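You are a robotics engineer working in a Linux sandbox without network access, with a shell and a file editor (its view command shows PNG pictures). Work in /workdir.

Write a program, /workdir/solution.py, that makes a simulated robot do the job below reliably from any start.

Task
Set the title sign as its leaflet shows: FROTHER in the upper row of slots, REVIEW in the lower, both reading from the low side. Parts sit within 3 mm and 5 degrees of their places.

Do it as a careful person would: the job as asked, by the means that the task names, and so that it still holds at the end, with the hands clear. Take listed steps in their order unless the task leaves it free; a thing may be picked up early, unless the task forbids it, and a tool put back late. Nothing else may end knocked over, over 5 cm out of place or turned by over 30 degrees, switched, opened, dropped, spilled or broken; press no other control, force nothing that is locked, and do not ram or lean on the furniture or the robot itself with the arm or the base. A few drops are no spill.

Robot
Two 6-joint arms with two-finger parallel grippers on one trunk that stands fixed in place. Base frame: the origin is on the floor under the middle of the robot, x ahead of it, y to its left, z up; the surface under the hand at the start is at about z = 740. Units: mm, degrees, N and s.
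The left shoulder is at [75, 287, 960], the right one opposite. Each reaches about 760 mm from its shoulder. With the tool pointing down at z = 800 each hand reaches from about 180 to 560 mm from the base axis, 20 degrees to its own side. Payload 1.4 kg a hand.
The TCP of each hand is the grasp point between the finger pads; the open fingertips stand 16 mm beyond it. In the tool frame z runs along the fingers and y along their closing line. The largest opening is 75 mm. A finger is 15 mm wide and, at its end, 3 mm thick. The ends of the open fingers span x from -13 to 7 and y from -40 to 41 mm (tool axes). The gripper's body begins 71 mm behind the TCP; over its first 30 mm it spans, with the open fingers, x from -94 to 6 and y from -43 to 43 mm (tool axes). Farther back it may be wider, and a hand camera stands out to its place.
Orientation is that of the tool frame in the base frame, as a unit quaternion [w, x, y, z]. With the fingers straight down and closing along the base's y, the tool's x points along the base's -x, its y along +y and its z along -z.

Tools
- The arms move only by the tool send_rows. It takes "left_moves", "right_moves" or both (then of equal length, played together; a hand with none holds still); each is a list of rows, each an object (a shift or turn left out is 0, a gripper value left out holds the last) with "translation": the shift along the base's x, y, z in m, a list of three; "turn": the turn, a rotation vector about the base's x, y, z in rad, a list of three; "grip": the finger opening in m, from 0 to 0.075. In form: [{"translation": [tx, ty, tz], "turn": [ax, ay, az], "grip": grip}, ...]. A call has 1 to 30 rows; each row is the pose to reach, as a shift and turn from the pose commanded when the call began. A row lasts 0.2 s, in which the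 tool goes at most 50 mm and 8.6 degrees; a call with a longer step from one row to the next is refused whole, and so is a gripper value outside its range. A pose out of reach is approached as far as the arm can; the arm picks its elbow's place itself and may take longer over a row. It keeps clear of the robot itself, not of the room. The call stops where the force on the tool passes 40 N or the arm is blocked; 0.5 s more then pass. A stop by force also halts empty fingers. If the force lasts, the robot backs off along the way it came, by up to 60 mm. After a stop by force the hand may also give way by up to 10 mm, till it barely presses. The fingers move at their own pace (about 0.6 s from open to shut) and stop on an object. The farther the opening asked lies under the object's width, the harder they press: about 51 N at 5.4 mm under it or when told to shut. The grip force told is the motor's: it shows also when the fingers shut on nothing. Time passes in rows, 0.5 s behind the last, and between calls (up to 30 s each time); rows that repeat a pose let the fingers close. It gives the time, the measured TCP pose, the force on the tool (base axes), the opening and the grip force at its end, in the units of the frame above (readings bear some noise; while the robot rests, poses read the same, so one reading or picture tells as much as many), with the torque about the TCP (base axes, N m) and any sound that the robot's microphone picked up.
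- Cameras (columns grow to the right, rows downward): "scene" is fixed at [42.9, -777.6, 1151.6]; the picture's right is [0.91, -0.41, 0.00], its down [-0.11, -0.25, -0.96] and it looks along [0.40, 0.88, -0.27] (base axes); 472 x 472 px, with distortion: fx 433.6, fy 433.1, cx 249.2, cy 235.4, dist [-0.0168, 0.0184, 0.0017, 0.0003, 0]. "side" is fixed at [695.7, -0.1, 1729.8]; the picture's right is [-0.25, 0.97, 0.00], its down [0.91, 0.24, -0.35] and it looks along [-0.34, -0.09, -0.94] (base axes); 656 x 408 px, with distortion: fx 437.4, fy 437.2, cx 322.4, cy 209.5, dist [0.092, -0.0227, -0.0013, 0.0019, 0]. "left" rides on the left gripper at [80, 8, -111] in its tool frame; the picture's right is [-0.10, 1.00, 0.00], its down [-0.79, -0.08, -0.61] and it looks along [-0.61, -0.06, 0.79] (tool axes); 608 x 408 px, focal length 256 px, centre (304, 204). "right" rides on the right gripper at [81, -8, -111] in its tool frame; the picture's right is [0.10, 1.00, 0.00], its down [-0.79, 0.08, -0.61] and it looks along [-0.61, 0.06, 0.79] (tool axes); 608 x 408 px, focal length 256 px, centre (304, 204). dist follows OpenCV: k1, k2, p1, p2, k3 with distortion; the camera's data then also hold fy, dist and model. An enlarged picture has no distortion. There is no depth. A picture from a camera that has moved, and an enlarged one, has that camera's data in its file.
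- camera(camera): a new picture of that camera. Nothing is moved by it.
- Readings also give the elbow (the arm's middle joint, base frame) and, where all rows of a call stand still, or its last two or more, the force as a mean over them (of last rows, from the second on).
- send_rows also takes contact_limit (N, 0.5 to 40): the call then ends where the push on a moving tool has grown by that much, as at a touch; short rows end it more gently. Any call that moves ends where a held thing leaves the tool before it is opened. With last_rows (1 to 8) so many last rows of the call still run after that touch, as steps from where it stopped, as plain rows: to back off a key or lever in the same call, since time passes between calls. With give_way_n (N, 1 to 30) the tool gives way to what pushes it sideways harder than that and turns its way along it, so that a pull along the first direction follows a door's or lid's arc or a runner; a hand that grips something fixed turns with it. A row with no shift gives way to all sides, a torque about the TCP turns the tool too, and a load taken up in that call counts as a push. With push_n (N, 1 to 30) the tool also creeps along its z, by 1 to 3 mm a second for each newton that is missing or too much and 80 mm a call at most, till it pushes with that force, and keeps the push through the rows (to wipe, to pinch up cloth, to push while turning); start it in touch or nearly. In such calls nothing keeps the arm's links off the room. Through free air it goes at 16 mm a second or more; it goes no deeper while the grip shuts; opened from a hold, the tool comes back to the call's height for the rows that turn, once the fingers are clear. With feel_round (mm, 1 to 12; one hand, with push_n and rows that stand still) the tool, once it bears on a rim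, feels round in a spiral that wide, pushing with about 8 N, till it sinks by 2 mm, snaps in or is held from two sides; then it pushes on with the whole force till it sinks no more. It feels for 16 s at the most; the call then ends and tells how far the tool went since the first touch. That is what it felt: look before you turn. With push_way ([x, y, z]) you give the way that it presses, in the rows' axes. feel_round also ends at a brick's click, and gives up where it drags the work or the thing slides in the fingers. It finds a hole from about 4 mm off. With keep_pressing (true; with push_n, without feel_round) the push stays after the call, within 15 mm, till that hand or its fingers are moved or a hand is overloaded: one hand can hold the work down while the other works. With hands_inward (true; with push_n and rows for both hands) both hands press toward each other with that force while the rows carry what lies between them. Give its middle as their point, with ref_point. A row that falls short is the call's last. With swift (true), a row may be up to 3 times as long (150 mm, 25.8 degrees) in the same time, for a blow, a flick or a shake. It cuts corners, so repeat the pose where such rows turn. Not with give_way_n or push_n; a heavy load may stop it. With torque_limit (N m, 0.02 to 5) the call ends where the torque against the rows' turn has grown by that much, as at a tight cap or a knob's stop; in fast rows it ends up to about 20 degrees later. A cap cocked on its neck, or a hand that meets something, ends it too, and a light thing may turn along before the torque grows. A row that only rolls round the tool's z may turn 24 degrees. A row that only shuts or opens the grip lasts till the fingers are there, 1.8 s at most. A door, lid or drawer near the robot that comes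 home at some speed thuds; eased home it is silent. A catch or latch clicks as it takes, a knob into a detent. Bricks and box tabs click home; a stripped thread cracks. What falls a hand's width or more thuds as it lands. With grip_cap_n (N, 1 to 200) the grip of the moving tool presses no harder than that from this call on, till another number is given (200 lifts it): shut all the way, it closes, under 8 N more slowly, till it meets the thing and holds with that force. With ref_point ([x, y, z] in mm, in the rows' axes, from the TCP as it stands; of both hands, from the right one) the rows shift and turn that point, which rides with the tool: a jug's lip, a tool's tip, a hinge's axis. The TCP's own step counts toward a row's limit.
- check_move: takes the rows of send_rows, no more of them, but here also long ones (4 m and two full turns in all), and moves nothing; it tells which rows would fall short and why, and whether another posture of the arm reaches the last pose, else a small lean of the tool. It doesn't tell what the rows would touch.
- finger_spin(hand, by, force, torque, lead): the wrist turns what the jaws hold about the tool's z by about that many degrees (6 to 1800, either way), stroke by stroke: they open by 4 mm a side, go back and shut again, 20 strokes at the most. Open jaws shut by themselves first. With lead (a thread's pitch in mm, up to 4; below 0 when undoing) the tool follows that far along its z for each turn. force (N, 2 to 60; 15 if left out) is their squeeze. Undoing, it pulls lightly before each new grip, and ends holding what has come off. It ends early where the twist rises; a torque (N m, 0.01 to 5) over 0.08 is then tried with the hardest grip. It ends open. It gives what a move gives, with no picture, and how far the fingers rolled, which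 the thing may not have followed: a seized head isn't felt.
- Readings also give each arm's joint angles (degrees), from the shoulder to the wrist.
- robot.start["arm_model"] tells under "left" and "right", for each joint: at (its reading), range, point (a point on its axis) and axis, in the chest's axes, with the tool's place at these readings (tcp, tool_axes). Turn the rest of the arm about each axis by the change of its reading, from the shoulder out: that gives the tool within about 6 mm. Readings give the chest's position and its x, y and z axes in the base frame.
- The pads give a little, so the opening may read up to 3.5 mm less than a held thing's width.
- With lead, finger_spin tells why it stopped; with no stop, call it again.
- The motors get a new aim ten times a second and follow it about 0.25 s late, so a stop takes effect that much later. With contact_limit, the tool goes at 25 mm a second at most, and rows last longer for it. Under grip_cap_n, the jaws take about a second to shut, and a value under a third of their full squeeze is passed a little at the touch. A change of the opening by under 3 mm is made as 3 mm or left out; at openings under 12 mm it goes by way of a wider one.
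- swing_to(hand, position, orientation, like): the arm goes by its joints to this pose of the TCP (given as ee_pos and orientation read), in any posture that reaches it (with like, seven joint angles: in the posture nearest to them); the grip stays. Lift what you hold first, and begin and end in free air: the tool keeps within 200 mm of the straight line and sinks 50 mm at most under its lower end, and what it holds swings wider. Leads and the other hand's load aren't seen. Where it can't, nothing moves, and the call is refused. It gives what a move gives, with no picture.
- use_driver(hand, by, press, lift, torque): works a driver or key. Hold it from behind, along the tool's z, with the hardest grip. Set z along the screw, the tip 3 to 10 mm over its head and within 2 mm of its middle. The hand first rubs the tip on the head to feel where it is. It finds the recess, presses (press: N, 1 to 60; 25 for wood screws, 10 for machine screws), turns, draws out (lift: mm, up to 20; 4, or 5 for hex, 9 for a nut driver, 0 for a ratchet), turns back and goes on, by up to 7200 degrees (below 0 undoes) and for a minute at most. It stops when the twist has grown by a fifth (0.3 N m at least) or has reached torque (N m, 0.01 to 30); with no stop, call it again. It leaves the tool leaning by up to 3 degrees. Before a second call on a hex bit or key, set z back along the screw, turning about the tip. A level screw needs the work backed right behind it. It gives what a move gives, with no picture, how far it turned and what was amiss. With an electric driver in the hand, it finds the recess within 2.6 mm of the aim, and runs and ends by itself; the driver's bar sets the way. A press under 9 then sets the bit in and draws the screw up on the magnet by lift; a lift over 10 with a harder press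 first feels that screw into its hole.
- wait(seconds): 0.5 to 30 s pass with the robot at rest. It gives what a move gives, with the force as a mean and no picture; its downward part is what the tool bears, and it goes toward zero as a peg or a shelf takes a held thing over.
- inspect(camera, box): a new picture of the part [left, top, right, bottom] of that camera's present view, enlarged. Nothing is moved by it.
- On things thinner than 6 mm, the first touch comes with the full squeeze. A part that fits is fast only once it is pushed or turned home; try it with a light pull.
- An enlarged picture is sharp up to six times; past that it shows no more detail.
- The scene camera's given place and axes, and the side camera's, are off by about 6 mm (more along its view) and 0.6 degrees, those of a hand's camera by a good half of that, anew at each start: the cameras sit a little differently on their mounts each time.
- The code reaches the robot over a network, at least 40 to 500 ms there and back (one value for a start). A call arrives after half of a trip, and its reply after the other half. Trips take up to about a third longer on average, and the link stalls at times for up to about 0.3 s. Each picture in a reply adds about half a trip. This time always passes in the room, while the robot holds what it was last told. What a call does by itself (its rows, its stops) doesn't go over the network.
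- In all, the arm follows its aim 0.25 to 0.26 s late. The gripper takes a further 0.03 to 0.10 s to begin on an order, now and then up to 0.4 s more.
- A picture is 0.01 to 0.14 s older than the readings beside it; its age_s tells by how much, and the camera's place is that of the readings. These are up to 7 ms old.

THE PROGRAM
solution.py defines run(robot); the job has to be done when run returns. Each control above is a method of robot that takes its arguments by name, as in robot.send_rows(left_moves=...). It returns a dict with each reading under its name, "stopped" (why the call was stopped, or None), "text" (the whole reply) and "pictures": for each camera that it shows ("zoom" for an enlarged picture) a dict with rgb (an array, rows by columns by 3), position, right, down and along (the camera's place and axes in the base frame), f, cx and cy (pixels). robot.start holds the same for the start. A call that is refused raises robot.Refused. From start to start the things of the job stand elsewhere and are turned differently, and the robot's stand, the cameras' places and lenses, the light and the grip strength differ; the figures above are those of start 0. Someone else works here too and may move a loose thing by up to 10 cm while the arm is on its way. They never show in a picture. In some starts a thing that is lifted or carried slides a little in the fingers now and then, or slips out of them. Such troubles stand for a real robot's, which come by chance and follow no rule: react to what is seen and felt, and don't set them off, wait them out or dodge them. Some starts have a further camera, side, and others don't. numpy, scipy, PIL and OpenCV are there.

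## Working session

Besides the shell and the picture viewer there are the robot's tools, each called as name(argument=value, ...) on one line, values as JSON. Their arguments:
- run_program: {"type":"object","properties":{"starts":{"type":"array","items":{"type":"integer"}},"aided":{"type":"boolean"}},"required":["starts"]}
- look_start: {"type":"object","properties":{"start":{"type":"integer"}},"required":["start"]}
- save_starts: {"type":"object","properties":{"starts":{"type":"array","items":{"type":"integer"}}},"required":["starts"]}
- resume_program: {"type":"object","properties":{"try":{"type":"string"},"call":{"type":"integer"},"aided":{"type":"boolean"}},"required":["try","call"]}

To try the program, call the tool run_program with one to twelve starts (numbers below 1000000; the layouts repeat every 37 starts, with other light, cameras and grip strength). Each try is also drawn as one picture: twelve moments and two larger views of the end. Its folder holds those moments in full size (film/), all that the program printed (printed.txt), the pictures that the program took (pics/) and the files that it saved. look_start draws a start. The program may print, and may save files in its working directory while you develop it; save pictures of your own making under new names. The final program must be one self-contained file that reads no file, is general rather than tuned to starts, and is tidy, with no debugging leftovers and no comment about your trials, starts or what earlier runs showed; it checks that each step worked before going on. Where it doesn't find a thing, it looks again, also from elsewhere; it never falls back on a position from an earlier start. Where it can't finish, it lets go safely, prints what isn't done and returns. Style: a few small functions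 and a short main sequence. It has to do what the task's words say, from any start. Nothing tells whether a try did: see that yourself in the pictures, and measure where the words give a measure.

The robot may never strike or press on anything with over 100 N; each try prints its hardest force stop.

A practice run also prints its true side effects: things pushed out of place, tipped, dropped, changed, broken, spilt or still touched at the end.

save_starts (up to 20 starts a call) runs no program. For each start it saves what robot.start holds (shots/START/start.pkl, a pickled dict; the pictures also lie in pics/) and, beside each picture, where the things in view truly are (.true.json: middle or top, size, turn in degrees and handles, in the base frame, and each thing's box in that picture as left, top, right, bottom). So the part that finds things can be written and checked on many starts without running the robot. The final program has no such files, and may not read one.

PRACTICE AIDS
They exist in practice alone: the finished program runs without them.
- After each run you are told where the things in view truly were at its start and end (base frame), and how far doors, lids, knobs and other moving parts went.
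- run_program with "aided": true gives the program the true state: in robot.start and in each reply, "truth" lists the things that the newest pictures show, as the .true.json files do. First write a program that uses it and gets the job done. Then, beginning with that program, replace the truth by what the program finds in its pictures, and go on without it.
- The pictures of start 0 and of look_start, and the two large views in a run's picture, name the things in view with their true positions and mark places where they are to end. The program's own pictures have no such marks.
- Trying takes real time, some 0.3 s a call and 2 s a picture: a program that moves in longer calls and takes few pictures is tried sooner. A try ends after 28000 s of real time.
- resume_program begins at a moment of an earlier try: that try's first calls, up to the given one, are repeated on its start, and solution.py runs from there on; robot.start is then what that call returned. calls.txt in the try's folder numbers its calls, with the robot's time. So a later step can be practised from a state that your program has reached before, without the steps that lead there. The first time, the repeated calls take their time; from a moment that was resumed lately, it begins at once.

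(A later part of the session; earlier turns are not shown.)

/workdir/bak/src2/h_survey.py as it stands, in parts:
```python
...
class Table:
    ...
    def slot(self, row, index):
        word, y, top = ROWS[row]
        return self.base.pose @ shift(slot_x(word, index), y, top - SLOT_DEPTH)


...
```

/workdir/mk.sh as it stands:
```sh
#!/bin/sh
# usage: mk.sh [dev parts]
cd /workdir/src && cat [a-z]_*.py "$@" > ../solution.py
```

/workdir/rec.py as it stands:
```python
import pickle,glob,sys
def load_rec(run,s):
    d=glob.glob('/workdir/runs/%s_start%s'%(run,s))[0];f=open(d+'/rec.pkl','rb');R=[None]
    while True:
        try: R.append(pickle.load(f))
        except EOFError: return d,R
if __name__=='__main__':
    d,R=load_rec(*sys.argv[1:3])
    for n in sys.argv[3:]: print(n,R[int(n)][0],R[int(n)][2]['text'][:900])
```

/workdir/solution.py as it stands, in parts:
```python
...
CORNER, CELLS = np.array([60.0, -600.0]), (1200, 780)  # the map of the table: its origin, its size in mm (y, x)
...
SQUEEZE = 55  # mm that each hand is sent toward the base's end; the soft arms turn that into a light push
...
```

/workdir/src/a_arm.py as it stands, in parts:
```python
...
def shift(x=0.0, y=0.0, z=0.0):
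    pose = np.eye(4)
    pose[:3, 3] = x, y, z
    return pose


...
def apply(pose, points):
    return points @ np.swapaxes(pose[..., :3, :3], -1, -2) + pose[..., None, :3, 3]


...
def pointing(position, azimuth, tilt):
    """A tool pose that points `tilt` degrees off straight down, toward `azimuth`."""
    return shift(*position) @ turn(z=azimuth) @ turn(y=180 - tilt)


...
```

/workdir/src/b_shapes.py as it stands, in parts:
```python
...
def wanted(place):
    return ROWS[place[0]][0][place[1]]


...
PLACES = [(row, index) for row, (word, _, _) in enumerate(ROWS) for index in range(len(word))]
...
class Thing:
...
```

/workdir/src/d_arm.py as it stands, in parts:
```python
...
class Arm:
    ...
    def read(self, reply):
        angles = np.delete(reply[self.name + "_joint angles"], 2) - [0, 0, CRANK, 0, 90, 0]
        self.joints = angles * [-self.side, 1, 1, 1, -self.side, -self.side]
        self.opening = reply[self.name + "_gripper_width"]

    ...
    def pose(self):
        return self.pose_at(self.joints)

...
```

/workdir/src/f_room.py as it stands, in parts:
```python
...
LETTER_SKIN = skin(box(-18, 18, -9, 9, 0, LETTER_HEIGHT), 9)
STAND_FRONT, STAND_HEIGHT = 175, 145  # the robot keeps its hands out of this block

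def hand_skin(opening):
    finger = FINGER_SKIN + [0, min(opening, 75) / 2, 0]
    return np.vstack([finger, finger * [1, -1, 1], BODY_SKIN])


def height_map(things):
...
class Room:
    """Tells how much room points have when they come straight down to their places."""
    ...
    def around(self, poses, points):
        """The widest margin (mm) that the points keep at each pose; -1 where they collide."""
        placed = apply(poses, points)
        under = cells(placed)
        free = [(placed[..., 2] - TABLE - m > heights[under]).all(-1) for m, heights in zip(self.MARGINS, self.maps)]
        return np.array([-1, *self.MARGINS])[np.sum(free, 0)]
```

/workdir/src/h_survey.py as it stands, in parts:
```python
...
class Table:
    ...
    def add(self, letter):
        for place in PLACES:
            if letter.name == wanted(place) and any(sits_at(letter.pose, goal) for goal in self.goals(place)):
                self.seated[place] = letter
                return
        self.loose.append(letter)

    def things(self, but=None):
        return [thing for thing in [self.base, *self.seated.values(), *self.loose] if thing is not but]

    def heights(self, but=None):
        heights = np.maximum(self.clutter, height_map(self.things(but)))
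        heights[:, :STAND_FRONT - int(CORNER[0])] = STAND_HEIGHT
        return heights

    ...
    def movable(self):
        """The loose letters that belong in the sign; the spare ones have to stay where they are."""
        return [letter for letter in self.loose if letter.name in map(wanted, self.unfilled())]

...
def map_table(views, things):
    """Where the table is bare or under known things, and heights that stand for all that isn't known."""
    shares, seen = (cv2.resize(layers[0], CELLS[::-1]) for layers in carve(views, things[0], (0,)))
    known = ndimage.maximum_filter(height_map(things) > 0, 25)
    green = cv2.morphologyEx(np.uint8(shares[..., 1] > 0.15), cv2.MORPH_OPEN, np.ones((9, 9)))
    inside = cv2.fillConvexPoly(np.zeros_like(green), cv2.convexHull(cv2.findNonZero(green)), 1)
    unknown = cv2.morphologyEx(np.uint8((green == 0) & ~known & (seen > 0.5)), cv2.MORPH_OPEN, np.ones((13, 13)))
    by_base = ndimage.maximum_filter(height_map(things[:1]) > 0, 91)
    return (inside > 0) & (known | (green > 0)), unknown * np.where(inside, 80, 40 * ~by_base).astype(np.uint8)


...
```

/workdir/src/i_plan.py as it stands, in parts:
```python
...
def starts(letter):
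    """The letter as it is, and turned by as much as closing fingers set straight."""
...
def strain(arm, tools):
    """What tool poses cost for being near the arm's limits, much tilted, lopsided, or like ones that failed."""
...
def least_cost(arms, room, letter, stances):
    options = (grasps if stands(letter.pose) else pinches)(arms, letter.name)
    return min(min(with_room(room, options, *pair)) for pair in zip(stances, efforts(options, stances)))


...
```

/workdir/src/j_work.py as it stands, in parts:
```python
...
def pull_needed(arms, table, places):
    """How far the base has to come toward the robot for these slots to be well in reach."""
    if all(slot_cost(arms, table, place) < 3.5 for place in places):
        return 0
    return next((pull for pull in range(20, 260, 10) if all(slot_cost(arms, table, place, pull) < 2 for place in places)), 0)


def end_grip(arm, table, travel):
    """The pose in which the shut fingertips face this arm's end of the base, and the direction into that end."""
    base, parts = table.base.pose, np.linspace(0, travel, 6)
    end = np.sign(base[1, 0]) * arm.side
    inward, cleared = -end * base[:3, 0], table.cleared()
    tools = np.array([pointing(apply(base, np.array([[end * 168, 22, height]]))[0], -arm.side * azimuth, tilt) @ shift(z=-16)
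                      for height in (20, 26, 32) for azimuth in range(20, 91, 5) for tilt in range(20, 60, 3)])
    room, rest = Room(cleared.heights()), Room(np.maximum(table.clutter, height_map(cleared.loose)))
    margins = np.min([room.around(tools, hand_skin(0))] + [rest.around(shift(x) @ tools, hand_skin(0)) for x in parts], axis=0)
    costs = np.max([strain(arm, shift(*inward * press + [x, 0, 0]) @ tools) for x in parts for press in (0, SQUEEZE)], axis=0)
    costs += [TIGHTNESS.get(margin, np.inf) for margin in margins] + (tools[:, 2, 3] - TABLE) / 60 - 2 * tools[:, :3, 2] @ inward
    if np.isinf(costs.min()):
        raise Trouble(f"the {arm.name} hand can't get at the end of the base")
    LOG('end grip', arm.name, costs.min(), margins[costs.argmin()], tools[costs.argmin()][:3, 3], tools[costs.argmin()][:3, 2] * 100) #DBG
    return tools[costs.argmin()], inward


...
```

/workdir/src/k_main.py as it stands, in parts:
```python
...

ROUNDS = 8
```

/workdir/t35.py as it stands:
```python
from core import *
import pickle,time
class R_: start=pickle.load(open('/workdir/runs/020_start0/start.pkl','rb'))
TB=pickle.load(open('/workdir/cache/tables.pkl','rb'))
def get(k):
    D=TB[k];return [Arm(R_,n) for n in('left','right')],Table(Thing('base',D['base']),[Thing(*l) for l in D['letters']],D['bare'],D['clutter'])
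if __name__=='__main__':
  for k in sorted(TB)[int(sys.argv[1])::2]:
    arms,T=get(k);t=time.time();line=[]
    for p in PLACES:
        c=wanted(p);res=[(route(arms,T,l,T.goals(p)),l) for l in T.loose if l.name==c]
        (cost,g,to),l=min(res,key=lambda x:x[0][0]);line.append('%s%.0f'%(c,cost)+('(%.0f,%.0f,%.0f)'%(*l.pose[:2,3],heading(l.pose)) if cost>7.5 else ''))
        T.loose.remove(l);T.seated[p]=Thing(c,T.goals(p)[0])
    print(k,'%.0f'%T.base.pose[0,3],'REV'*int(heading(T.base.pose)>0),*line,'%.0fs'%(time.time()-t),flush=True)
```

```bash
cd /workdir; cp -r src bak/src5; python - <<'E'
import re
def sub(f,a,b):
    s=open('src/'+f).read();assert a in s,(f,a);open('src/'+f,'w').write(s.replace(a,b))
sub('h_survey.py','''    by_base = ndimage.maximum_filter(height_map(things[:1]) > 0, 91)
    return (inside > 0) & (known | (green > 0)), unknown * np.where(inside, 80, 40 * ~by_base).astype(np.uint8)
''','''    beyond = np.where(ndimage.maximum_filter(inside, 121), 14, 40)
    return (inside > 0) & (known | (green > 0)), unknown * np.where(inside, 80, beyond).astype(np.uint8)
''')
sub('f_room.py','175, 145','175, 157')
sub('j_work.py','for height in (20, 26, 32)','for height in (20, 26, 32, 38)')
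E
cat > t40.py <<'E'
from t35 import *
os.environ['V']='1'
for k in (2,12,15,17,20):
    arms,T=get(k);t=time.time()
    for p in PLACES[:7]:
        l=max((l for l in T.loose if l.name==wanted(p)),key=lambda l:l.pose[0,3]);T.loose.remove(l);T.add(Thing(l.name,slot(T.base,p)))
    inside=cv2.fillConvexPoly(np.zeros_like(T.clutter), cv2.convexHull(cv2.findNonZero(np.uint8(T.bare))), 1)
    T.clutter[(ndimage.maximum_filter(inside,121)>0)&(T.clutter==40)]=14
    pull=pull_needed(arms,T,PLACES[7:]);print(k,pull,time.time()-t)
    for a in arms:
        try: end_grip(a,T,-(pull or 40))
        except Trouble as e: print(e)
E
cat > t51.py <<'E'
from t35 import *
for k in sorted(TB):
    arms,T=get(k);out=[]
    for l in T.movable():
        if l.pose[0,3]<275:
            c=least_cost(arms,Room(T.heights(but=l)),l,starts(l));out.append('%s(%.0f,%.0f):%.1f'%(l.name,*l.pose[:2,3],c))
    if out: print(k,*out)
E
OMP_NUM_THREADS=1 python t40.py 2>&1 | tail -30 & OMP_NUM_THREADS=1 python t51.py; wait
```

```text
0 W(241,-93):1.2
2 R(257,50):1.0
6 O(271,56):1.0 W(268,115):1.1
13 F(263,155):1.0 T(208,-9):1.0 H(260,113):1.0
16 R(258,-289):1.3
20 H(270,77):1.1
24 R(214,-236):2.8 E(200,-91):2.5
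2 90 6.383912086486816
end grip left 0.3 7 [565.85  38.19 768.95] [ 14.4  -81.64 -55.92]
end grip right 0.4 7 [ 576.57 -323.01  769.63] [ 20.67  77.14 -60.18]
12 90 5.864028215408325
end grip left 0.9 4 [575.19 198.12 777.51] [ 12.06 -68.41 -71.93]
end grip right 0.3 7 [ 523.46 -157.94  768.95] [ 14.4   81.64 -55.92]
15 210 5.533650636672974
the left hand can't get at the end of the base
end grip right 1.3 4 [661.68 -95.07 776.28] [ 54.17  54.17 -64.28]
17 100 7.976951360702515
end grip left 0.3 7 [576.77  43.65 768.95] [ 14.4  -81.64 -55.92]
end grip right 0.4 7 [ 581.5  -318.17  768.95] [ 21.46  80.08 -55.92]
20 60 3.8615877628326416
end grip left 0.7 7 [552.98 193.06 788.91] [  0.   -73.14 -68.2 ]
end grip right 0.3 7 [ 486.54 -161.52  768.95] [ 14.4   81.64 -55.92]
```

```bash
cd /workdir; cat > t48.py <<'E'
from t35 import *
for k in (15,):
    arms,T=get(k)
    for p in PLACES[:7]:
        l=max((l for l in T.loose if l.name==wanted(p)),key=lambda l:l.pose[0,3]);T.loose.remove(l);T.add(Thing(l.name,slot(T.base,p)))
    inside=cv2.fillConvexPoly(np.zeros_like(T.clutter), cv2.convexHull(cv2.findNonZero(np.uint8(T.bare))), 1)
    T.clutter[(ndimage.maximum_filter(inside,121)>0)&(T.clutter==40)]=14
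    arm=arms[0];travel=-{12:90,15:210,19:40}[k];table=T
    base, parts = table.base.pose, np.linspace(0, travel, 6)
    end = np.sign(base[1, 0]) * arm.side
    inward, cleared = -end * base[:3, 0], table.cleared()
    par=[(height,azimuth,tilt) for height in (20, 26, 32,38,44,50) for azimuth in range(10, 91, 5) for tilt in range(20, 70, 3)]
    tools = np.array([pointing(apply(base, np.array([[end * 168, 22, height]]))[0], -arm.side * azimuth, tilt) @ shift(z=-16) for height,azimuth,tilt in par])
    room, rest = Room(cleared.heights()), Room(np.maximum(table.clutter, height_map(cleared.loose)))
    m0=room.around(tools, hand_skin(0));m1=np.min([rest.around(shift(x) @ tools, hand_skin(0)) for x in parts], axis=0)
    costs = np.max([strain(arm, shift(*inward * press + [x, 0, 0]) @ tools) for x in parts for press in (0, SQUEEZE)], axis=0)
    print(k,base[:2,3],(m0>=0).sum(),(m1>=0).sum(),np.isfinite(costs).sum(),((m0>=0)&np.isfinite(costs)).sum(),((m0>=0)&(m1>=0)&np.isfinite(costs)).sum())
    par=np.array(par);ok=(m0>=0)&(m1>=0)&np.isfinite(costs)
    print(np.c_[par,m0,m1,costs][ok][::max(1,ok.sum()//15)])
    print(np.unique(T.clutter[int(240-CORNER[1])-20:int(240-CORNER[1])+50,380:620],return_counts=True))
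E
OMP_NUM_THREADS=1 python t48.py
```

```text
15 [686.11  82.29] 15 11 622 2 0
[]
(array([ 0, 14, 80], dtype=uint8), array([11448,  4931,   421]))
```

```bash
cd /workdir; python - <<'E'
def sub(f,a,b):
    s=open('src/'+f).read();assert a in s,(f,a);open('src/'+f,'w').write(s.replace(a,b))
sub('h_survey.py','''    beyond = np.where(ndimage.maximum_filter(inside, 121), 14, 40)
    return (inside > 0) & (known | (green > 0)), unknown * np.where(inside, 80, beyond).astype(np.uint8)
''','''    heights = np.select([ndimage.minimum_filter(inside, 21) > 0, ndimage.maximum_filter(inside, 121) > 0], [80, 14], 40)
    return (inside > 0) & (known | (green > 0)), unknown * heights.astype(np.uint8)
''')
sub('j_work.py','''    tools = np.array([pointing(apply(base, np.array([[end * 168, 22, height]]))[0], -arm.side * azimuth, tilt) @ shift(z=-16)
                      for height in (20, 26, 32, 38) for azimuth in range(20, 91, 5) for tilt in range(20, 60, 3)])
''','''    tips = apply(base, np.array([[end * 170, y, height] for y in (22, 33) for height in (20, 28, 36)]))
    tools = np.array([pointing(tip, -arm.side * azimuth, tilt) @ shift(z=-16)
                      for tip in tips for azimuth in range(20, 91, 5) for tilt in range(20, 60, 3)])
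''')
E
sed -i 's/^    T.clutter\[(ndimage.maximum_filter(inside,121).*/&;T.clutter[(ndimage.minimum_filter(inside,21)==0)\&(T.clutter==80)]=14/' t40.py
OMP_NUM_THREADS=1 python t40.py 2>&1 | tail -30
```

```text
2 90 7.931526184082031
end grip left 0.2 10 [554.78  39.81 768.95] [ 14.4  -81.64 -55.92]
end grip right 0.4 10 [ 576.51 -325.48  768.95] [ 21.46  80.08 -55.92]
12 90 5.05020809173584
end grip left 0.6 7 [565.59 201.9  779.51] [  6.05 -69.2  -71.93]
end grip right 0.3 7 [ 512.28 -158.24  768.95] [ 14.4   81.64 -55.92]
15 210 5.060017824172974
end grip left 1.0 7 [640.98 261.09 786.91] [ 36.57 -63.34 -68.2 ]
end grip right 1.1 7 [661.75 -97.07 778.28] [ 54.17  54.17 -64.28]
17 100 5.6652209758758545
end grip left 0.2 10 [565.73  45.46 768.95] [ 14.4  -81.64 -55.92]
end grip right 0.4 10 [ 581.54 -320.17  768.95] [ 21.46  80.08 -55.92]
20 60 2.9788615703582764
end grip left 0.7 7 [542.56 196.54 787.51] [  0.   -69.47 -71.93]
end grip right 0.3 10 [ 475.36 -161.39  768.95] [ 14.4   81.64 -55.92]
```

```bash
cd /workdir; sed -i 's/^ROUNDS = 8/ROUNDS = 10/' src/k_main.py; ./mk.sh dev_common.py; python -c "import solution"
```

```text
(no output)
```

run_program(starts=[2,7,14,12], aided=true)

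```text
start 2: the program ran to its end; ended at 2001 s after 937 calls; force stops 1, the hardest at 40 N; side effects: none; picture: runs/025_start2/film.png
truly, at the start (base frame, mm): stepped sign base middle [596.0, -142.0, 781.0], turned 92.0 degrees; f letter block middle [480.0, -198.0, 771.0], turned 106.0 degrees; r letter block middle [257.0, 50.0, 771.0], turned -168.0 degrees; o letter block middle [430.0, -185.0, 771.0], turned -156.0 degrees; t letter block middle [365.0, -299.0, 771.0], turned -47.0 degrees; h letter block middle [423.0, -71.0, 771.0], turned -5.0 degrees; e letter block middle [360.0, 39.0, 771.0], turned -177.0 degrees; r letter block middle [510.0, -53.0, 771.0], turned 122.0 degrees; r letter block middle [431.0, -6.0, 771.0], turned 3.0 degrees; e letter block middle [321.0, -155.0, 771.0], turned -36.0 degrees; v letter block middle [493.0, -101.0, 771.0], turned -173.0 degrees; i letter block middle [444.0, -321.0, 771.0], turned -162.0 degrees; e letter block middle [374.0, -216.0, 771.0], turned -92.0 degrees; w letter block middle [448.0, 60.0, 771.0], turned 33.0 degrees; p letter block middle [280.0, -5.0, 771.0], turned -75.0 degrees; l letter block middle [280.0, -230.0, 771.0], turned -71.0 degrees
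truly, at the end (base frame, mm): stepped sign base middle [552.0, -151.0, 781.0], turned 97.0 degrees; f letter block middle [544.0, -282.0, 842.0], turned 98.0 degrees; r letter block middle [539.0, -239.0, 842.0], turned 98.0 degrees; o letter block middle [534.0, -196.0, 842.0], turned -83.0 degrees; t letter block middle [528.0, -154.0, 842.0], turned -83.0 degrees; h letter block middle [522.0, -111.0, 842.0], turned -83.0 degrees; e letter block middle [517.0, -69.0, 842.0], turned 97.0 degrees; r letter block middle [302.0, -86.0, 771.0], turned 61.0 degrees; r letter block middle [511.0, -26.0, 842.0], turned 99.0 degrees; e letter block middle [321.0, -155.0, 771.0], turned -36.0 degrees; v letter block middle [372.0, -15.0, 771.0], turned -87.0 degrees; i letter block middle [374.0, -111.0, 771.0], turned -120.0 degrees; e letter block middle [429.0, -184.0, 771.0], turned 123.0 degrees; w letter block middle [324.0, 89.0, 771.0], turned -29.0 degrees; address label middle [505.0, -410.0, 815.0], turned -90.0 degrees; tamper box middle [335.0, -375.0, 760.0], turned 0.0 degrees
the O is not where it was
the F is not where it was
the R is not where it was
the F is not seen in the hand
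the R is not seen in the hand
a move ended early: stopped in row 1 (left hand): the held thing left the tool; the commanded pose is now the measured one
a move ended early: stopped in row 7 (right hand): the held thing left the tool; the commanded pose is now the measured one
a move ended early: stopped in row 15 (right hand): the force on the tool passed its limit at 40 N (the readings are from after the stop); the commanded pose is now the measured one
unfilled [(1, 0), (1, 1), (1, 2), (1, 3), (1, 4), (1, 5)]

start 7: the program ran to its end; ended at 1037 s after 488 calls; force stops 0; side effects: none; picture: runs/025_start7/film.png
truly, at the start (base frame, mm): stepped sign base middle [577.0, -58.0, 781.0], turned -85.0 degrees; f letter block middle [423.0, -300.0, 771.0], turned 87.0 degrees; r letter block middle [485.0, 90.0, 771.0], turned 130.0 degrees; o letter block middle [677.0, -107.0, 771.0], turned -30.0 degrees; t letter block middle [539.0, -313.0, 771.0], turned 115.0 degrees; h letter block middle [381.0, -63.0, 771.0], turned -70.0 degrees; e letter block middle [381.0, 3.0, 771.0], turned 63.0 degrees; r letter block middle [439.0, 23.0, 771.0], turned -84.0 degrees; r letter block middle [379.0, -250.0, 771.0], turned -28.0 degrees; e letter block middle [317.0, -101.0, 771.0], turned -55.0 degrees; v letter block middle [470.0, -209.0, 771.0], turned 162.0 degrees; i letter block middle [621.0, -269.0, 771.0], turned -96.0 degrees; e letter block middle [453.0, -65.0, 771.0], turned -82.0 degrees; w letter block middle [422.0, -155.0, 771.0], turned 89.0 degrees; p letter block middle [330.0, -5.0, 771.0], turned -75.0 degrees; capsule sleeve middle [395.0, -465.0, 760.0], turned 0.0 degrees
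truly, at the end (base frame, mm): stepped sign base middle [535.0, -56.0, 781.0], turned -71.0 degrees; f letter block middle [517.0, 74.0, 842.0], turned -71.0 degrees; r letter block middle [475.0, 37.0, 782.0], turned -71.0 degrees; o letter block middle [544.0, -7.0, 842.0], turned -71.0 degrees; t letter block middle [558.0, -48.0, 842.0], turned 108.0 degrees; h letter block middle [572.0, -88.0, 842.0], turned -71.0 degrees; e letter block middle [530.0, -126.0, 782.0], turned -72.0 degrees; r letter block middle [530.0, 33.0, 842.0], turned -71.0 degrees; r letter block middle [600.0, -170.0, 842.0], turned -71.0 degrees; e letter block middle [488.0, -4.0, 782.0], turned -71.0 degrees; v letter block middle [502.0, -45.0, 782.0], turned 109.0 degrees; i letter block middle [516.0, -85.0, 782.0], turned -72.0 degrees; e letter block middle [586.0, -130.0, 842.0], turned -71.0 degrees; w letter block middle [544.0, -167.0, 782.0], turned 109.0 degrees; tamper box middle [385.0, -375.0, 760.0], turned 0.0 degrees; address label middle [555.0, -410.0, 815.0], turned -90.0 degrees
the O has shifted in the hand
the O is not where it was
unfilled []

start 14: the program ran to its end; ended at 1561 s after 822 calls; force stops 0; side effects: none; picture: runs/025_start14/film.png
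truly, at the start (base frame, mm): stepped sign base middle [587.0, -38.0, 781.0], turned -91.0 degrees; f letter block middle [500.0, -25.0, 771.0], turned -55.0 degrees; r letter block middle [689.0, -30.0, 771.0], turned 19.0 degrees; o letter block middle [475.0, 115.0, 771.0], turned -34.0 degrees; t letter block middle [456.0, 39.0, 771.0], turned -73.0 degrees; h letter block middle [497.0, -158.0, 771.0], turned -151.0 degrees; e letter block middle [480.0, 164.0, 771.0], turned -24.0 degrees; r letter block middle [477.0, -109.0, 771.0], turned -37.0 degrees; r letter block middle [559.0, 178.0, 771.0], turned 75.0 degrees; e letter block middle [331.0, -116.0, 771.0], turned -109.0 degrees; v letter block middle [428.0, -212.0, 771.0], turned -148.0 degrees; i letter block middle [387.0, -107.0, 771.0], turned -9.0 degrees; e letter block middle [685.0, 50.0, 771.0], turned 46.0 degrees; w letter block middle [403.0, -26.0, 771.0], turned 110.0 degrees; l letter block middle [330.0, -180.0, 771.0], turned -71.0 degrees; p letter block middle [330.0, 45.0, 771.0], turned -75.0 degrees
truly, at the end (base frame, mm): stepped sign base middle [586.0, -38.0, 781.0], turned -92.0 degrees; f letter block middle [615.0, 90.0, 842.0], turned -92.0 degrees; r letter block middle [607.0, -168.0, 842.0], turned -91.0 degrees; o letter block middle [612.0, 4.0, 842.0], turned -92.0 degrees; t letter block middle [611.0, -39.0, 842.0], turned -92.0 degrees; h letter block middle [610.0, -81.0, 842.0], turned -92.0 degrees; e letter block middle [608.0, -125.0, 842.0], turned -92.0 degrees; r letter block middle [613.0, 47.0, 842.0], turned -92.0 degrees; r letter block middle [562.0, 71.0, 782.0], turned -91.0 degrees; e letter block middle [557.0, -102.0, 782.0], turned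 -92.0 degrees; v letter block middle [560.0, -16.0, 782.0], turned 88.0 degrees; i letter block middle [559.0, -59.0, 782.0], turned -92.0 degrees; e letter block middle [561.0, 28.0, 782.0], turned -92.0 degrees; w letter block middle [556.0, -145.0, 782.0], turned 88.0 degrees; address label middle [555.0, -360.0, 815.0], turned -90.0 degrees; tamper box middle [385.0, -325.0, 760.0], turned 0.0 degrees
the R is not seen in the hand
the R has shifted in the hand
the V was not caught
the V was not caught
the V was not caught
the V is not where it was
unfilled []

start 12: the program ran to its end; ended at 1955 s after 920 calls; force stops 1, the hardest at 40 N; side effects: none; picture: runs/025_start12/film.png
truly, at the start (base frame, mm): stepped sign base middle [558.0, 5.0, 781.0], turned 81.0 degrees; f letter block middle [472.0, -266.0, 771.0], turned -102.0 degrees; r letter block middle [453.0, 126.0, 771.0], turned -18.0 degrees; o letter block middle [347.0, 112.0, 771.0], turned -15.0 degrees; t letter block middle [334.0, -87.0, 771.0], turned -158.0 degrees; h letter block middle [436.0, -133.0, 771.0], turned -106.0 degrees; e letter block middle [520.0, -202.0, 771.0], turned -30.0 degrees; r letter block middle [405.0, -3.0, 771.0], turned -173.0 degrees; r letter block middle [452.0, 60.0, 771.0], turned -107.0 degrees; e letter block middle [287.0, 66.0, 771.0], turned 137.0 degrees; v letter block middle [359.0, -183.0, 771.0], turned -51.0 degrees; i letter block middle [352.0, -249.0, 771.0], turned -96.0 degrees; e letter block middle [407.0, -237.0, 771.0], turned 169.0 degrees; w letter block middle [347.0, 52.0, 771.0], turned 35.0 degrees; p letter block middle [280.0, -5.0, 771.0], turned -75.0 degrees; capsule sleeve middle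 [345.0, -465.0, 760.0], turned 0.0 degrees
truly, at the end (base frame, mm): stepped sign base middle [518.0, -35.0, 781.0], turned 90.0 degrees; f letter block middle [493.0, -164.0, 842.0], turned 90.0 degrees; r letter block middle [493.0, 94.0, 842.0], turned 90.0 degrees; o letter block middle [494.0, -78.0, 842.0], turned -90.0 degrees; t letter block middle [494.0, -35.0, 842.0], turned -90.0 degrees; h letter block middle [632.0, 51.0, 748.0], turned 163.0 degrees; e letter block middle [369.0, -15.0, 771.0], turned 0.0 degrees; r letter block middle [493.0, -121.0, 842.0], turned 90.0 degrees; r letter block middle [295.0, 82.0, 771.0], turned -91.0 degrees; e letter block middle [378.0, 113.0, 757.0], turned -28.0 degrees; v letter block middle [320.0, -65.0, 771.0], turned 120.0 degrees; i letter block middle [297.0, -140.0, 771.0], turned 150.0 degrees; e letter block middle [493.0, 51.0, 842.0], turned 90.0 degrees; w letter block middle [347.0, 52.0, 771.0], turned 35.0 degrees; address label middle [505.0, -410.0, 815.0], turned -90.0 degrees; tamper box middle [335.0, -375.0, 760.0], turned 0.0 degrees
a move ended early: stopped in row 7 (left hand): the held thing left the tool; the commanded pose is now the measured one
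a move ended early: stopped in row 3 (right hand): the force on the tool passed its limit at 40 N (the readings are from after the stop); the commanded pose is now the measured one
unfilled [(0, 4), (1, 0), (1, 1), (1, 2), (1, 3), (1, 4), (1, 5)]
```

```bash
cd /workdir; grep -n "=====\|TROUBLE\|SURVEY\|slide\|blocker\|end grip\|MISS" runs/025_start2/log.txt | cut -d: -f2- | cut -c1-230
```

```text
56 SURVEY base [ 589.6 -157.2] 91.5 seated  loose I(437,-336,18) T(358,-315,133) L(273,-245,-71) E(368,-232,-92) F(474,-214,106) O(423,-201,24) E(315,-170,-36) V(487,-116,7) H(417,-86,175) R(504,-68,122) R(425,-21,3) P(274,-19,-75
56 ===== F 1 right 32.0 tilt 21.0  start 0.0 [ 474.  -213.8  740. ] -> [ 567.9 -286.8  810. ]
69 ===== R 1 right 32.0 tilt 21.0  start 0.0 [251.3  36.5 739.6] -> [ 566.8 -243.8  810. ]
83 ===== O 1 right 32.0 tilt 21.0  start 0.0 [ 423.4 -200.7  739.9] -> [ 565.7 -200.8  810. ]
96 ===== T 1 right 32.0 tilt 23.9  start 0.0 [ 357.7 -314.9  740. ] -> [ 564.6 -157.8  810. ]
109 ===== H 1 right 32.0 tilt 27.0  start 0.0 [417.1 -86.4 739.9] -> [ 563.5 -114.8  810. ]
122 ===== E 1 right 32.0 tilt 33.1  start 0.0 [354.4  25.3 739.8] -> [562.4 -71.8 810. ]
135 ===== R 1 left 32.0 tilt 41.9  start 0.0 [425.4 -20.6 739.8] -> [561.3 -28.9 810. ]
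149 end grip left 0.4 7 [550.1  24.  770.3] [ 13.3 -75.4 -64.3]
149 end grip right 2.3 2 [ 561.  -336.4  789.6] [  0.   53.  -84.8]
149 blocker I
149 ===== I 1 right 20.0 tilt 21.0  start 0.0 [ 436.9 -336.5  740.1] -> [ 365. -125.  740.]
161 blocker V
161 ===== V 1 right 12 tilt 21.0  start 0.0 [ 486.7 -116.2  739.8] -> [365. -25. 740.]
172 blocker R
172 ===== R 1 left 12 tilt 30.0  start 0.0 [503.7 -68.1 740. ] -> [ 290. -100.  740.]
185 blocker W
185 ===== W 1 left 35.0 tilt 20.9  start 0.0 [442.4  46.  739.9] -> [315.  75. 740.]
207 slide (55, 0) [  8.3 -12.2 -10.5] [4.8 7.1 9. ]
208 slide (55, np.int64(-115)) [-114.1  -51.7   -8.5] [-118.8   51.    -4.6]
209 slide (55, -100) [-99.1 -57.    4.9] [-101.4   51.4    2.3]
210 slide (-8, -100) [-100.7    6.9   -5.4] [-100.2   -7.5    1.9]
264 SURVEY base [ 571.2 -161.3] 107.2 seated HER loose L(271,-245,-72) E(365,-233,-93) E(313,-171,-36) I(367,-127,60) R(295,-102,61) V(371,-29,88) P(274,-21,-75) R(522,-310,-4) O(562,-216,-71) F(463,-297,84) T(547,-170,-72)
264 ===== T 1 left 12 tilt 55.1  start 0.0 [ 547.1 -169.5  813.7] -> [ 440. -175.  740.]
276 ===== O 1 left 32.0 tilt 55.9  start 0.0 [ 562.4 -216.1  823.5] -> [390.  50. 740.]
278 TROUBLE the O is not where it was
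333 SURVEY base [ 571.1 -161.4] 107.2 seated HER loose L(271,-246,-71) E(366,-233,-92) E(313,-171,-36) I(367,-128,60) R(295,-102,60) V(371,-29,89) P(273,-20,-75) R(522,-310,-4) O(445,-226,90) F(463,-298,81) T(445,-174,93)
333 ===== O 1 right 12 tilt 17.1 high start 0.0 [ 445.5 -225.7  752.5] -> [440. -75. 740.]
344 ===== F 2 right 12 tilt 19.3 high start 0.0 [ 463.  -297.6  757.8] -> [399.1  23.2 758. ]
356 ===== F 1 left 12 tilt 22.7 high start 0.0 [401.2  27.1 758. ] -> [ 440. -275.  740.]
359 TROUBLE the F is not where it was
414 SURVEY base [ 570.9 -161.7] 107.2 seated HER loose L(271,-246,-71) E(365,-234,-92) E(313,-171,-37) I(366,-128,60) R(294,-102,61) O(444,-77,90) V(370,-29,88) P(273,-20,-75) R(522,-310,-4) T(447,11,-163)
414 ===== T 2 left 62 tilt 6.6 high start 0.0 [447.   11.4 749.7] -> [541.8  59.5 750. ]
425 ===== T 1 left 32.0 tilt 42.7  start 0.0 [544.9  59.  750. ] -> [515.  50. 740.]
436 blocker E
436 ===== E 1 right 12 tilt 17.9  start 0.0 [ 365.2 -233.7  740. ] -> [ 415. -200.  740.]
449 ===== R 2 right 62 tilt 36.2 high start 0.0 [ 521.9 -310.2  749.8] -> [ 516.8 -290.5  750. ]
463 ===== R 1 right 32.0 tilt 30.7  start 0.0 [ 519.5 -289.6  750. ] -> [ 415. -175.  740.]
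474 ===== R 1 right 32.0 tilt 18.0  start 0.0 [ 417.6 -176.5  740. ] -> [ 572.4 -251.2  810. ]
476 TROUBLE the R is not where it was
531 SURVEY base [ 570.8 -162. ] 107.2 seated HER loose L(270,-246,-71) E(420,-202,122) E(313,-172,-37) I(366,-128,60) R(294,-102,61) O(442,-75,85) V(371,-29,88) P(273,-20,-75) T(520,50,0) R(428,-135,-47) F(425,77,156)
531 ===== F 1 left 32.0 tilt 24.7  start 1.0 [425.1  77.  749.9] -> [ 465. -300.  740.]
544 TROUBLE the F is not seen in the hand
603 SURVEY base [ 570.9 -161.8] 107.2 seated HER loose F(496,-301,-120) L(271,-246,-71) E(420,-202,122) E(313,-171,-36) I(366,-128,60) R(294,-102,61) O(442,-75,85) V(372,-28,91) P(273,-21,-75) T(520,51,1) R(428,-135,-47)
603 ===== R 2 right 35 tilt 20.8 high start 0.0 [ 428.5 -134.8  749.5] -> [ 349.5 -223.2  750. ]
614 ===== R 1 right 32.0 tilt 30.7  start 0.0 [ 351.6 -221.3  750. ] -> [390.  75. 740.]
626 ===== F 2 right 12 tilt 21.0  start 0.0 [ 495.6 -301.3  739.9] -> [ 490. -300.  740.]
637 ===== F 1 right 32.0 tilt 24.0  start 0.0 [ 493.6 -299.8  740. ] -> [ 585.1 -292.4  810. ]
650 ===== R 2 left 32.0 tilt 21.0  start 0.0 [394.  79. 740.] -> [390.  75. 740.]
658 TROUBLE the R is not seen in the hand
659 TROUBLE a move ended early: stopped in row 1 (left hand): the held thing left the tool; the commanded pose is now the measured one
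714 SURVEY base [ 570.7 -162.1] 107.1 seated FHER loose L(270,-246,-71) E(420,-202,122) E(313,-171,-36) I(366,-128,60) R(294,-102,61) O(440,-74,81) V(372,-28,90) P(273,-20,-75) T(521,51,1) R(389,82,1)
714 ===== R 2 left 32.0 tilt 20.9  start 0.0 [388.8  81.6 739.9] -> [415.  50. 740.]
725 ===== R 1 right 32.0 tilt 21.0  start 0.0 [417.8  47.6 740. ] -> [ 572.2 -251.6  810. ]
733 TROUBLE a move ended early: stopped in row 7 (right hand): the held thing left the tool; the commanded pose is now the measured one
788 SURVEY base [ 570.7 -162.1] 107.1 seated FHER loose L(270,-246,-71) E(420,-202,122) E(313,-172,-36) I(366,-128,60) R(294,-102,61) O(440,-74,81) V(365,-32,92) P(273,-21,-75) T(520,50,1) R(430,14,135)
788 ===== R 2 left 35 tilt 15.5 high start 0.0 [429.7  13.6 749.8] -> [470.9  50.  750. ]
799 ===== R 1 left 32.0 tilt 42.7  start 0.0 [470.8  49.6 750. ] -> [415.  25. 740.]
810 ===== R 1 right 32.0 tilt 36.0  start 0.0 [416.9  24.6 740. ] -> [ 572.2 -251.6  810. ]
825 ===== O 1 right 32.0 tilt 21.1  start 0.0 [440.2 -74.4 739.9] -> [ 559.5 -210.5  810. ]
828 TROUBLE a move ended early: stopped in row 15 (right hand): the force on the tool passed its limit at 40 N (the readings are from after the stop); the commanded pose is now the measured one
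883 SURVEY base [ 570.8 -162. ] 107.1 seated FRHER loose L(270,-246,-71) E(420,-202,122) E(313,-172,-36) I(366,-128,60) R(294,-103,61) O(440,-74,81) V(365,-32,92) P(273,-21,-75) T(520,50,0)
883 ===== O 1 right 32.0 tilt 24.1  start 0.0 [440.3 -74.4 739.9] -> [ 559.6 -210.4  810. ]
896 ===== T 2 left 12 tilt 21.0  start 0.0 [520.4  50.3 740.1] -> [440.  25. 740.]
908 ===== T 1 right 32.0 tilt 21.0  start 0.0 [443.4  22.3 740. ] -> [ 546.9 -169.3  810. ]
922 end grip left 0.3 7 [496.5   5.8 770.3] [ 19.8 -74.  -64.3]
922 end grip right 3.6 1 [ 592.9 -335.8  789.6] [ 43.4  30.4 -84.8]
930 slide (55, 0) [ 13.2  -9.9 -12.5] [-0.3  6.2  2.1]
931 slide (55, np.int64(-65)) [-33.8 -21.5 -11.8] [-57.5  -6.2   7.5]
932 slide (55, -50) [-31.2 -19.8 -11.6] [-54.5  -4.7   6.1]
933 slide (-8, -50) [-55.    7.8  -6.2] [-47.4  -9.4   4.3]
```

```bash
cd /workdir; cat > t52.py <<'E'
from rec import *
import numpy as np
np.set_printoptions(precision=1,suppress=True,linewidth=200)
_,R=load_rec(*sys.argv[1:3])
for n in range(int(sys.argv[3]),int(sys.argv[4])):
    m,k,r=R[n]
    if 'left_ee_pos' in r: print(n,m,'%.0f'%r['t'],*[np.array(r[h+'_'+q]) for h in('left','right') for q in('ee_pos','wrist_force')],r['stopped'] or '',[l for l in r['text'].split('\n') if 'sound' in l or 'hear' in l])
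    else:
        b=[t for t in r.get('truth',[]) if 'sign base' in t['name']]
        if b: print(n,m,b[0]['centre'],b[0]['yaw'])
E
python t52.py 025 2 199 214; python t52.py 025 2 923 937;  grep -n "=====\|TROUBLE\|SURVEY\|slide\|blocker\|end grip\|MISS" runs/025_start12/log.txt | cut -d: -f2- | cut -c1-200 | sed -n '8,30p'
```

```text
199 inspect [596.0, -142.0, 781.0] 92.0
200 send_rows 487 [555.8  36.8 772.1] [-2.  -0.1  0.3] [ 378.6 -359.2 1088.2] [ 0.2 -0.4  0.7]  []
201 send_rows 494 [555.9  36.8 772.2] [ 0.3 -0.4  1.4] [ 567.6 -320.5  858.4] [-2.   0.1 -1.3]  []
202 inspect [596.0, -142.0, 781.0] 92.0
203 send_rows 499 [555.9  36.8 772.2] [-0.6  0.2  0.2] [ 572.8 -320.9  796.6] [ 0.3 -1.5  2.3]  []
204 send_rows 502 [556.   36.8 772.3] [-0.2 -0.1 -0.1] [ 571.1 -321.3  795.1] [-3.3  0.6  1. ]  []
205 send_rows 504 [556.   36.8 772.3] [ 0.   0.8 -0.2] [ 572.2 -321.5  794.7] [ 0.  -0.9  2. ]  []
206 send_rows 507 [556.   36.8 772.3] [ 0.4 -0.3  0. ] [ 572.9 -321.7  795.2] [ 1.1 -2.7  2.4]  []
207 send_rows 510 [565.   24.8 762.3] [-6.4 12.4  2.7] [ 573.6 -313.1  799.4] [  2.9 -11.4   4.4]  []
208 send_rows 514 [442.2 -15.5 762.6] [ 1.8 -0.7 -0.8] [ 449.2 -267.5  785.1] [ 2.7 -0.7 -1.5]  []
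209 send_rows 516 [457.4 -20.  776. ] [-2.2  0.   0.3] [ 466.  -267.3  791.6] [-3.1  0.1  0.5]  []
210 send_rows 519 [455.5  43.1 766.2] [ 1.5 -1.1 -0.9] [ 467.4 -326.6  791.5] [-2.8  1.  -0.1]  []
211 send_rows 521 [454.3  43.8 969.1] [-0.7  0.3 -0.2] [ 467.5 -326.6  791.6] [-2.2  0.3  1.8]  []
212 send_rows 523 [454.4  43.8 969.4] [-0.2  0.3 -0.9] [ 466.1 -325.4  967.4] [ 0.  -0.2 -1.5]  []
213 send_rows 526 [ 381.9  357.1 1091.3] [ 0.5  0.  -0.7] [ 466.4 -325.6  967.6] [ 0.5  0.5 -0.9]  []
923 send_rows 1958 [ 379.2  357.8 1090.8] [0.6 0.1 0.3] [ 379.8 -359.4 1088.6] [0.7 0.2 1.2]  []
924 send_rows 1964 [502.9  25.3 840.7] [-0.3  0.7 -0.1] [ 379.7 -359.5 1088.4] [1.3 0.3 1. ]  []
925 inspect [579.0, -142.0, 781.0] 108.0
926 send_rows 1970 [504.3  23.6 771.6] [ 1.1  0.5 -0.7] [ 379.6 -359.6 1088.2] [-0.1  0.2  1.4]  []
927 send_rows 1975 [504.3  23.6 771.6] [-0.3 -0.4  0. ] [ 603.8 -314.1  858.9] [-1.5  0.1  0. ]  []
928 inspect [579.0, -142.0, 781.0] 108.0
929 send_rows 1981 [504.4  23.7 771.6] [ 0.2 -0.6 -0.2] [ 604.1 -315.   792.8] [-1.7  0.8 -0.7]  []
930 send_rows 1984 [517.5  14.2 758.7] [-8.6 14.5  4.4] [ 605.  -309.1  792.7] [ 4.7 -9.1  0.3]  []
931 send_rows 1987 [470.    1.3 759.5] [ 3.7  6.1 -0.2] [ 547.3 -321.7  797.3] [  4.3 -11.1   1.5]  []
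932 send_rows 1988 [472.5   2.8 759.5] [-3.1  9.1  1.2] [ 550.8 -320.4  796.3] [ -0.6 -11.1   1.6]  []
933 send_rows 1991 [448.3  30.1 765.1] [ 1.6 -0.1 -1.7] [ 558.2 -324.8  794. ] [-2.3  0.1  1. ]  []
934 send_rows 1993 [447.6  30.  968.5] [-0.2  0.3 -0.8] [ 558.3 -324.8  794.1] [-1.9  0.6 -0.3]  []
935 send_rows 1995 [447.7  30.  968.7] [-1.3 -0.4 -0.9] [ 558.4 -324.1  971. ] [-0.9  0.5 -0.6]  []
936 send_rows 1998 [ 382.3  358.  1090.3] [1.8 0.7 1.3] [ 558.6 -323.9  971.2] [-0.6 -0.2 -1. ]  []
137 ===== E 1 left 32.0 tilt 24.0  start 0.0 [370.2 -21.5 740. ] -> [546.4  84.2 810. ]
151 ===== R 1 left 32.0 tilt 20.8  start 0.0 [452.5 116.6 739.9] -> [553.2 126.7 810. ]
164 end grip left 0.6 7 [551.9 179.5 779.5] [  0.  -69.5 -71.9]
164 end grip right 0.3 7 [ 494.3 -180.1  768.9] [ 21.5  80.1 -55.9]
164 blocker I
164 ===== I 1 right 12 tilt 18.0  start 0.0 [ 350.2 -258.6  739.9] -> [ 290. -150.  740.]
176 blocker E
176 ===== E 1 right 32.0 tilt 21.0  start 0.0 [ 405.4 -247.4  740. ] -> [ 365. -100.  740.]
187 blocker E
187 ===== E 1 right 32.0 tilt 20.9  start 0.0 [ 518.5 -212.   740. ] -> [365. -25. 740.]
198 blocker V
198 ===== V 1 right 12 tilt 21.0  start 0.0 [ 357.  -192.5  740. ] -> [315. -75. 740.]
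211 blocker R
211 ===== R 1 right 12 tilt 21.0  start 0.0 [451.2  50.2 740. ] -> [290.  75. 740.]
230 slide (55, 0) [-4.6 -9.7 -6.3] [  5.7  13.2 -12.5]
231 slide (55, np.int64(-85)) [-94.6 -51.7  -7.2] [-76.5  49.2  -6.4]
232 slide (55, -70) [-78.2 -54.8   2.1] [-60.5  53.    3. ]
233 slide (-8, -70) [-69.5   7.6   2.4] [-71.2  -8.2  -5.2]
287 SURVEY base [538.4 -28.4] 90.2 seated FROTHER loose L(278,-240,-71) I(295,-149,150) E(367,-98,60) V(319,-75,120) E(368,-25,0) P(279,-14,-75) W(346,43,35) R(294,73,-91)
287 end grip left 0.6 7 [504.9 152.6 779.5] [  0.  -69.5 -71.9]
287 end grip right 0.6 7 [ 512.2 -208.6  771.5] [ 29.4  63.  -71.9]
294 slide (55, 0) [ -2.6 -13.9  -2.4] [10.   8.7  3.9]
295 slide (55, np.int64(-65)) [-30.7 -12.7  -4.4] [-40.8   7.6   3.3]
```

View /workdir/runs/025_start2/film.png

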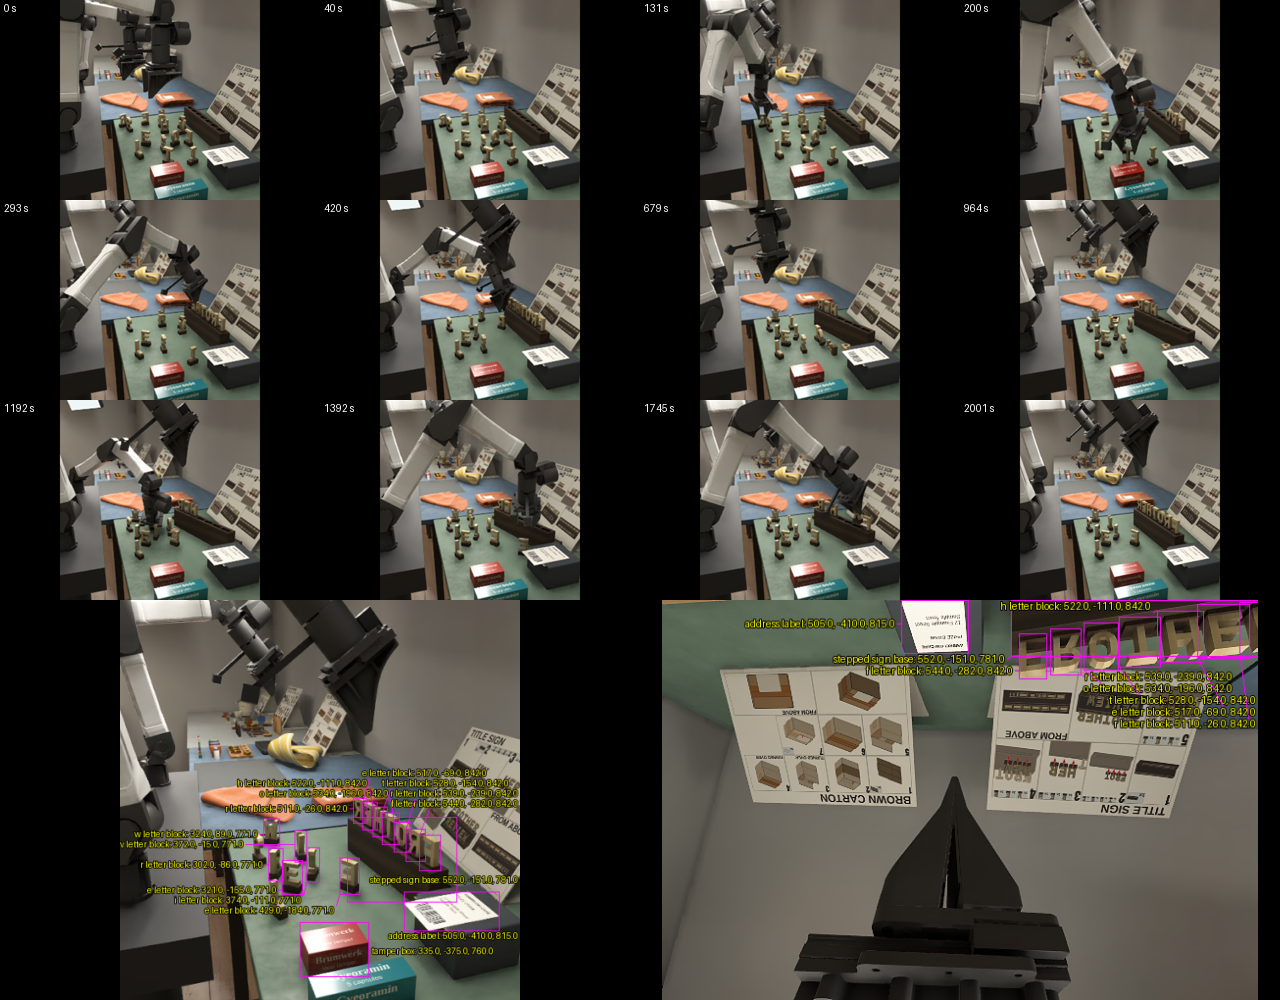

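```bash
cd /workdir; f(){ awk -v a=$2 -v b=$3 '$1>=a && $1<=b' runs/025_start$1/log.txt | grep -v " slot \| named \| spots\? " | cut -c1-210; }; f 2 531 544; echo; f 2 650 659; echo; f 2 825 828;  python rec.py 025 2 828 | grep -i "right_ee\|right_wrist\|stopped"; python rec.py 025 2 826 | grep -i "right_ee";echo;  grep "=====\|TROUBLE\|SURVEY\|MISS" runs/025_start7/log.txt | cut -c1-150 | head -12
```

```text
531 SURVEY base [ 570.8 -162. ] 107.2 seated HER loose L(270,-246,-71) E(420,-202,122) E(313,-172,-37) I(366,-128,60) R(294,-102,61) O(442,-75,85) V(371,-29,88) P(273,-20,-75) T(520,50,0) R(428,-135,-47) F(425,
531 ===== F 1 left 32.0 tilt 24.7  start 1.0 [425.1  77.  749.9] -> [ 465. -300.  740.]
534 locate F s0.69 n166 [ 2.1 -2.4  0.6 -0.2  0.7  0.2] #84
535 high 4.2
536 high 4.4
537 high 4.0
538 at grasp [-2.1 -4.7  1.2  0.   0.   0.7]
539 opening 30.8 32.0
541 in hand F s0.74 n168 [-0.8  0.6 -0.4 -0.2 -1.2  0.3] #85
541 convey [855. 857. 891. 894. 895. 894. 883.]
544 in hand F s0.27 n47 [ 0.2  0.5 -0.   0.2 -0.3 -0.3] #86
544 TROUBLE the F is not seen in the hand

650 ===== R 2 left 32.0 tilt 21.0  start 0.0 [394.  79. 740.] -> [390.  75. 740.]
653 locate R s0.65 n166 [-0.9 -4.5 -0.2 -0.6  0.   0.9] #102
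654 high -3.2
655 high 0.7
655 at grasp [-1.1  0.3  0.7  0.1  0.2 -0.1]
656 opening 31.2 32.0
658 in hand R s0.18 n168 [ -2.2  -1.4 -13.1   1.   -1.4   2.6] #103
658 TROUBLE the R is not seen in the hand
659 TROUBLE a move ended early: stopped in row 1 (left hand): the held thing left the tool; the commanded pose is now the measured one

825 ===== O 1 right 32.0 tilt 21.1  start 0.0 [440.2 -74.4 739.9] -> [ 559.5 -210.5  810. ]
827 locate O s0.78 n171 [ 0.9  0.1  3.3 -0.2 -0.3  0.1] #121
828 TROUBLE a move ended early: stopped in row 15 (right hand): the force on the tool passed its limit at 40 N (the readings are from after the stop); the commanded pose is now the measured one
right_ee_pos: [443.8, -50.9, 796.5]
right_wrist_force: [0.1, 0.5, 1.6]
stopped in row 15 (right hand): the force on the tool passed its limit at 40 N (the reading
right_ee_pos: [441.2, -51.8, 839.1]

56 SURVEY base [570.5 -42.7] -85.5 seated  loose T(532,-298,115) F(416,-284,87) I(614,-253,84) R(372,-234,-28) L(323,-214,-71) V(463,-193,-18) W(416,-
56 ===== O 1 right 12 tilt 42.0 high start 2.9 [670.5 -92.5 739.9] -> [390. 100. 740.]
62 TROUBLE the O has shifted in the hand
122 SURVEY base [528.8 -40.5] -71.5 seated  loose T(532,-298,115) F(416,-285,87) I(614,-254,84) R(372,-235,-28) L(323,-214,-71) V(463,-194,-18) W(416,
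122 ===== O 2 left 35 tilt 20.6 high start 0.0 [385.4 155.1 749.6] -> [355.5 151.8 750. ]
124 TROUBLE the O is not where it was
179 SURVEY base [528.8 -40.5] -71.5 seated  loose T(532,-298,115) F(416,-285,87) I(614,-254,84) R(372,-235,-28) L(323,-215,-71) V(463,-194,163) W(416,
179 ===== O 2 right 32.0 tilt 18.2  start 0.0 [328.8 130.6 749.4] -> [391.8  84.5 750. ]
191 ===== O 1 right 32.0 tilt 30.7  start 0.0 [393.3  86.4 750. ] -> [340. 125. 740.]
203 ===== F 2 right 12 tilt 18.0  start 0.0 [ 415.7 -285.1  739.9] -> [ 440. -275.  740.]
216 ===== F 1 right 32.0 tilt 39.0  start 0.0 [ 442.3 -273.7  740. ] -> [511.6  89.8 810. ]
229 ===== R 1 left 12 tilt 24.0  start 0.0 [434.8  40.6 739.9] -> [525.3  49.  810. ]
```

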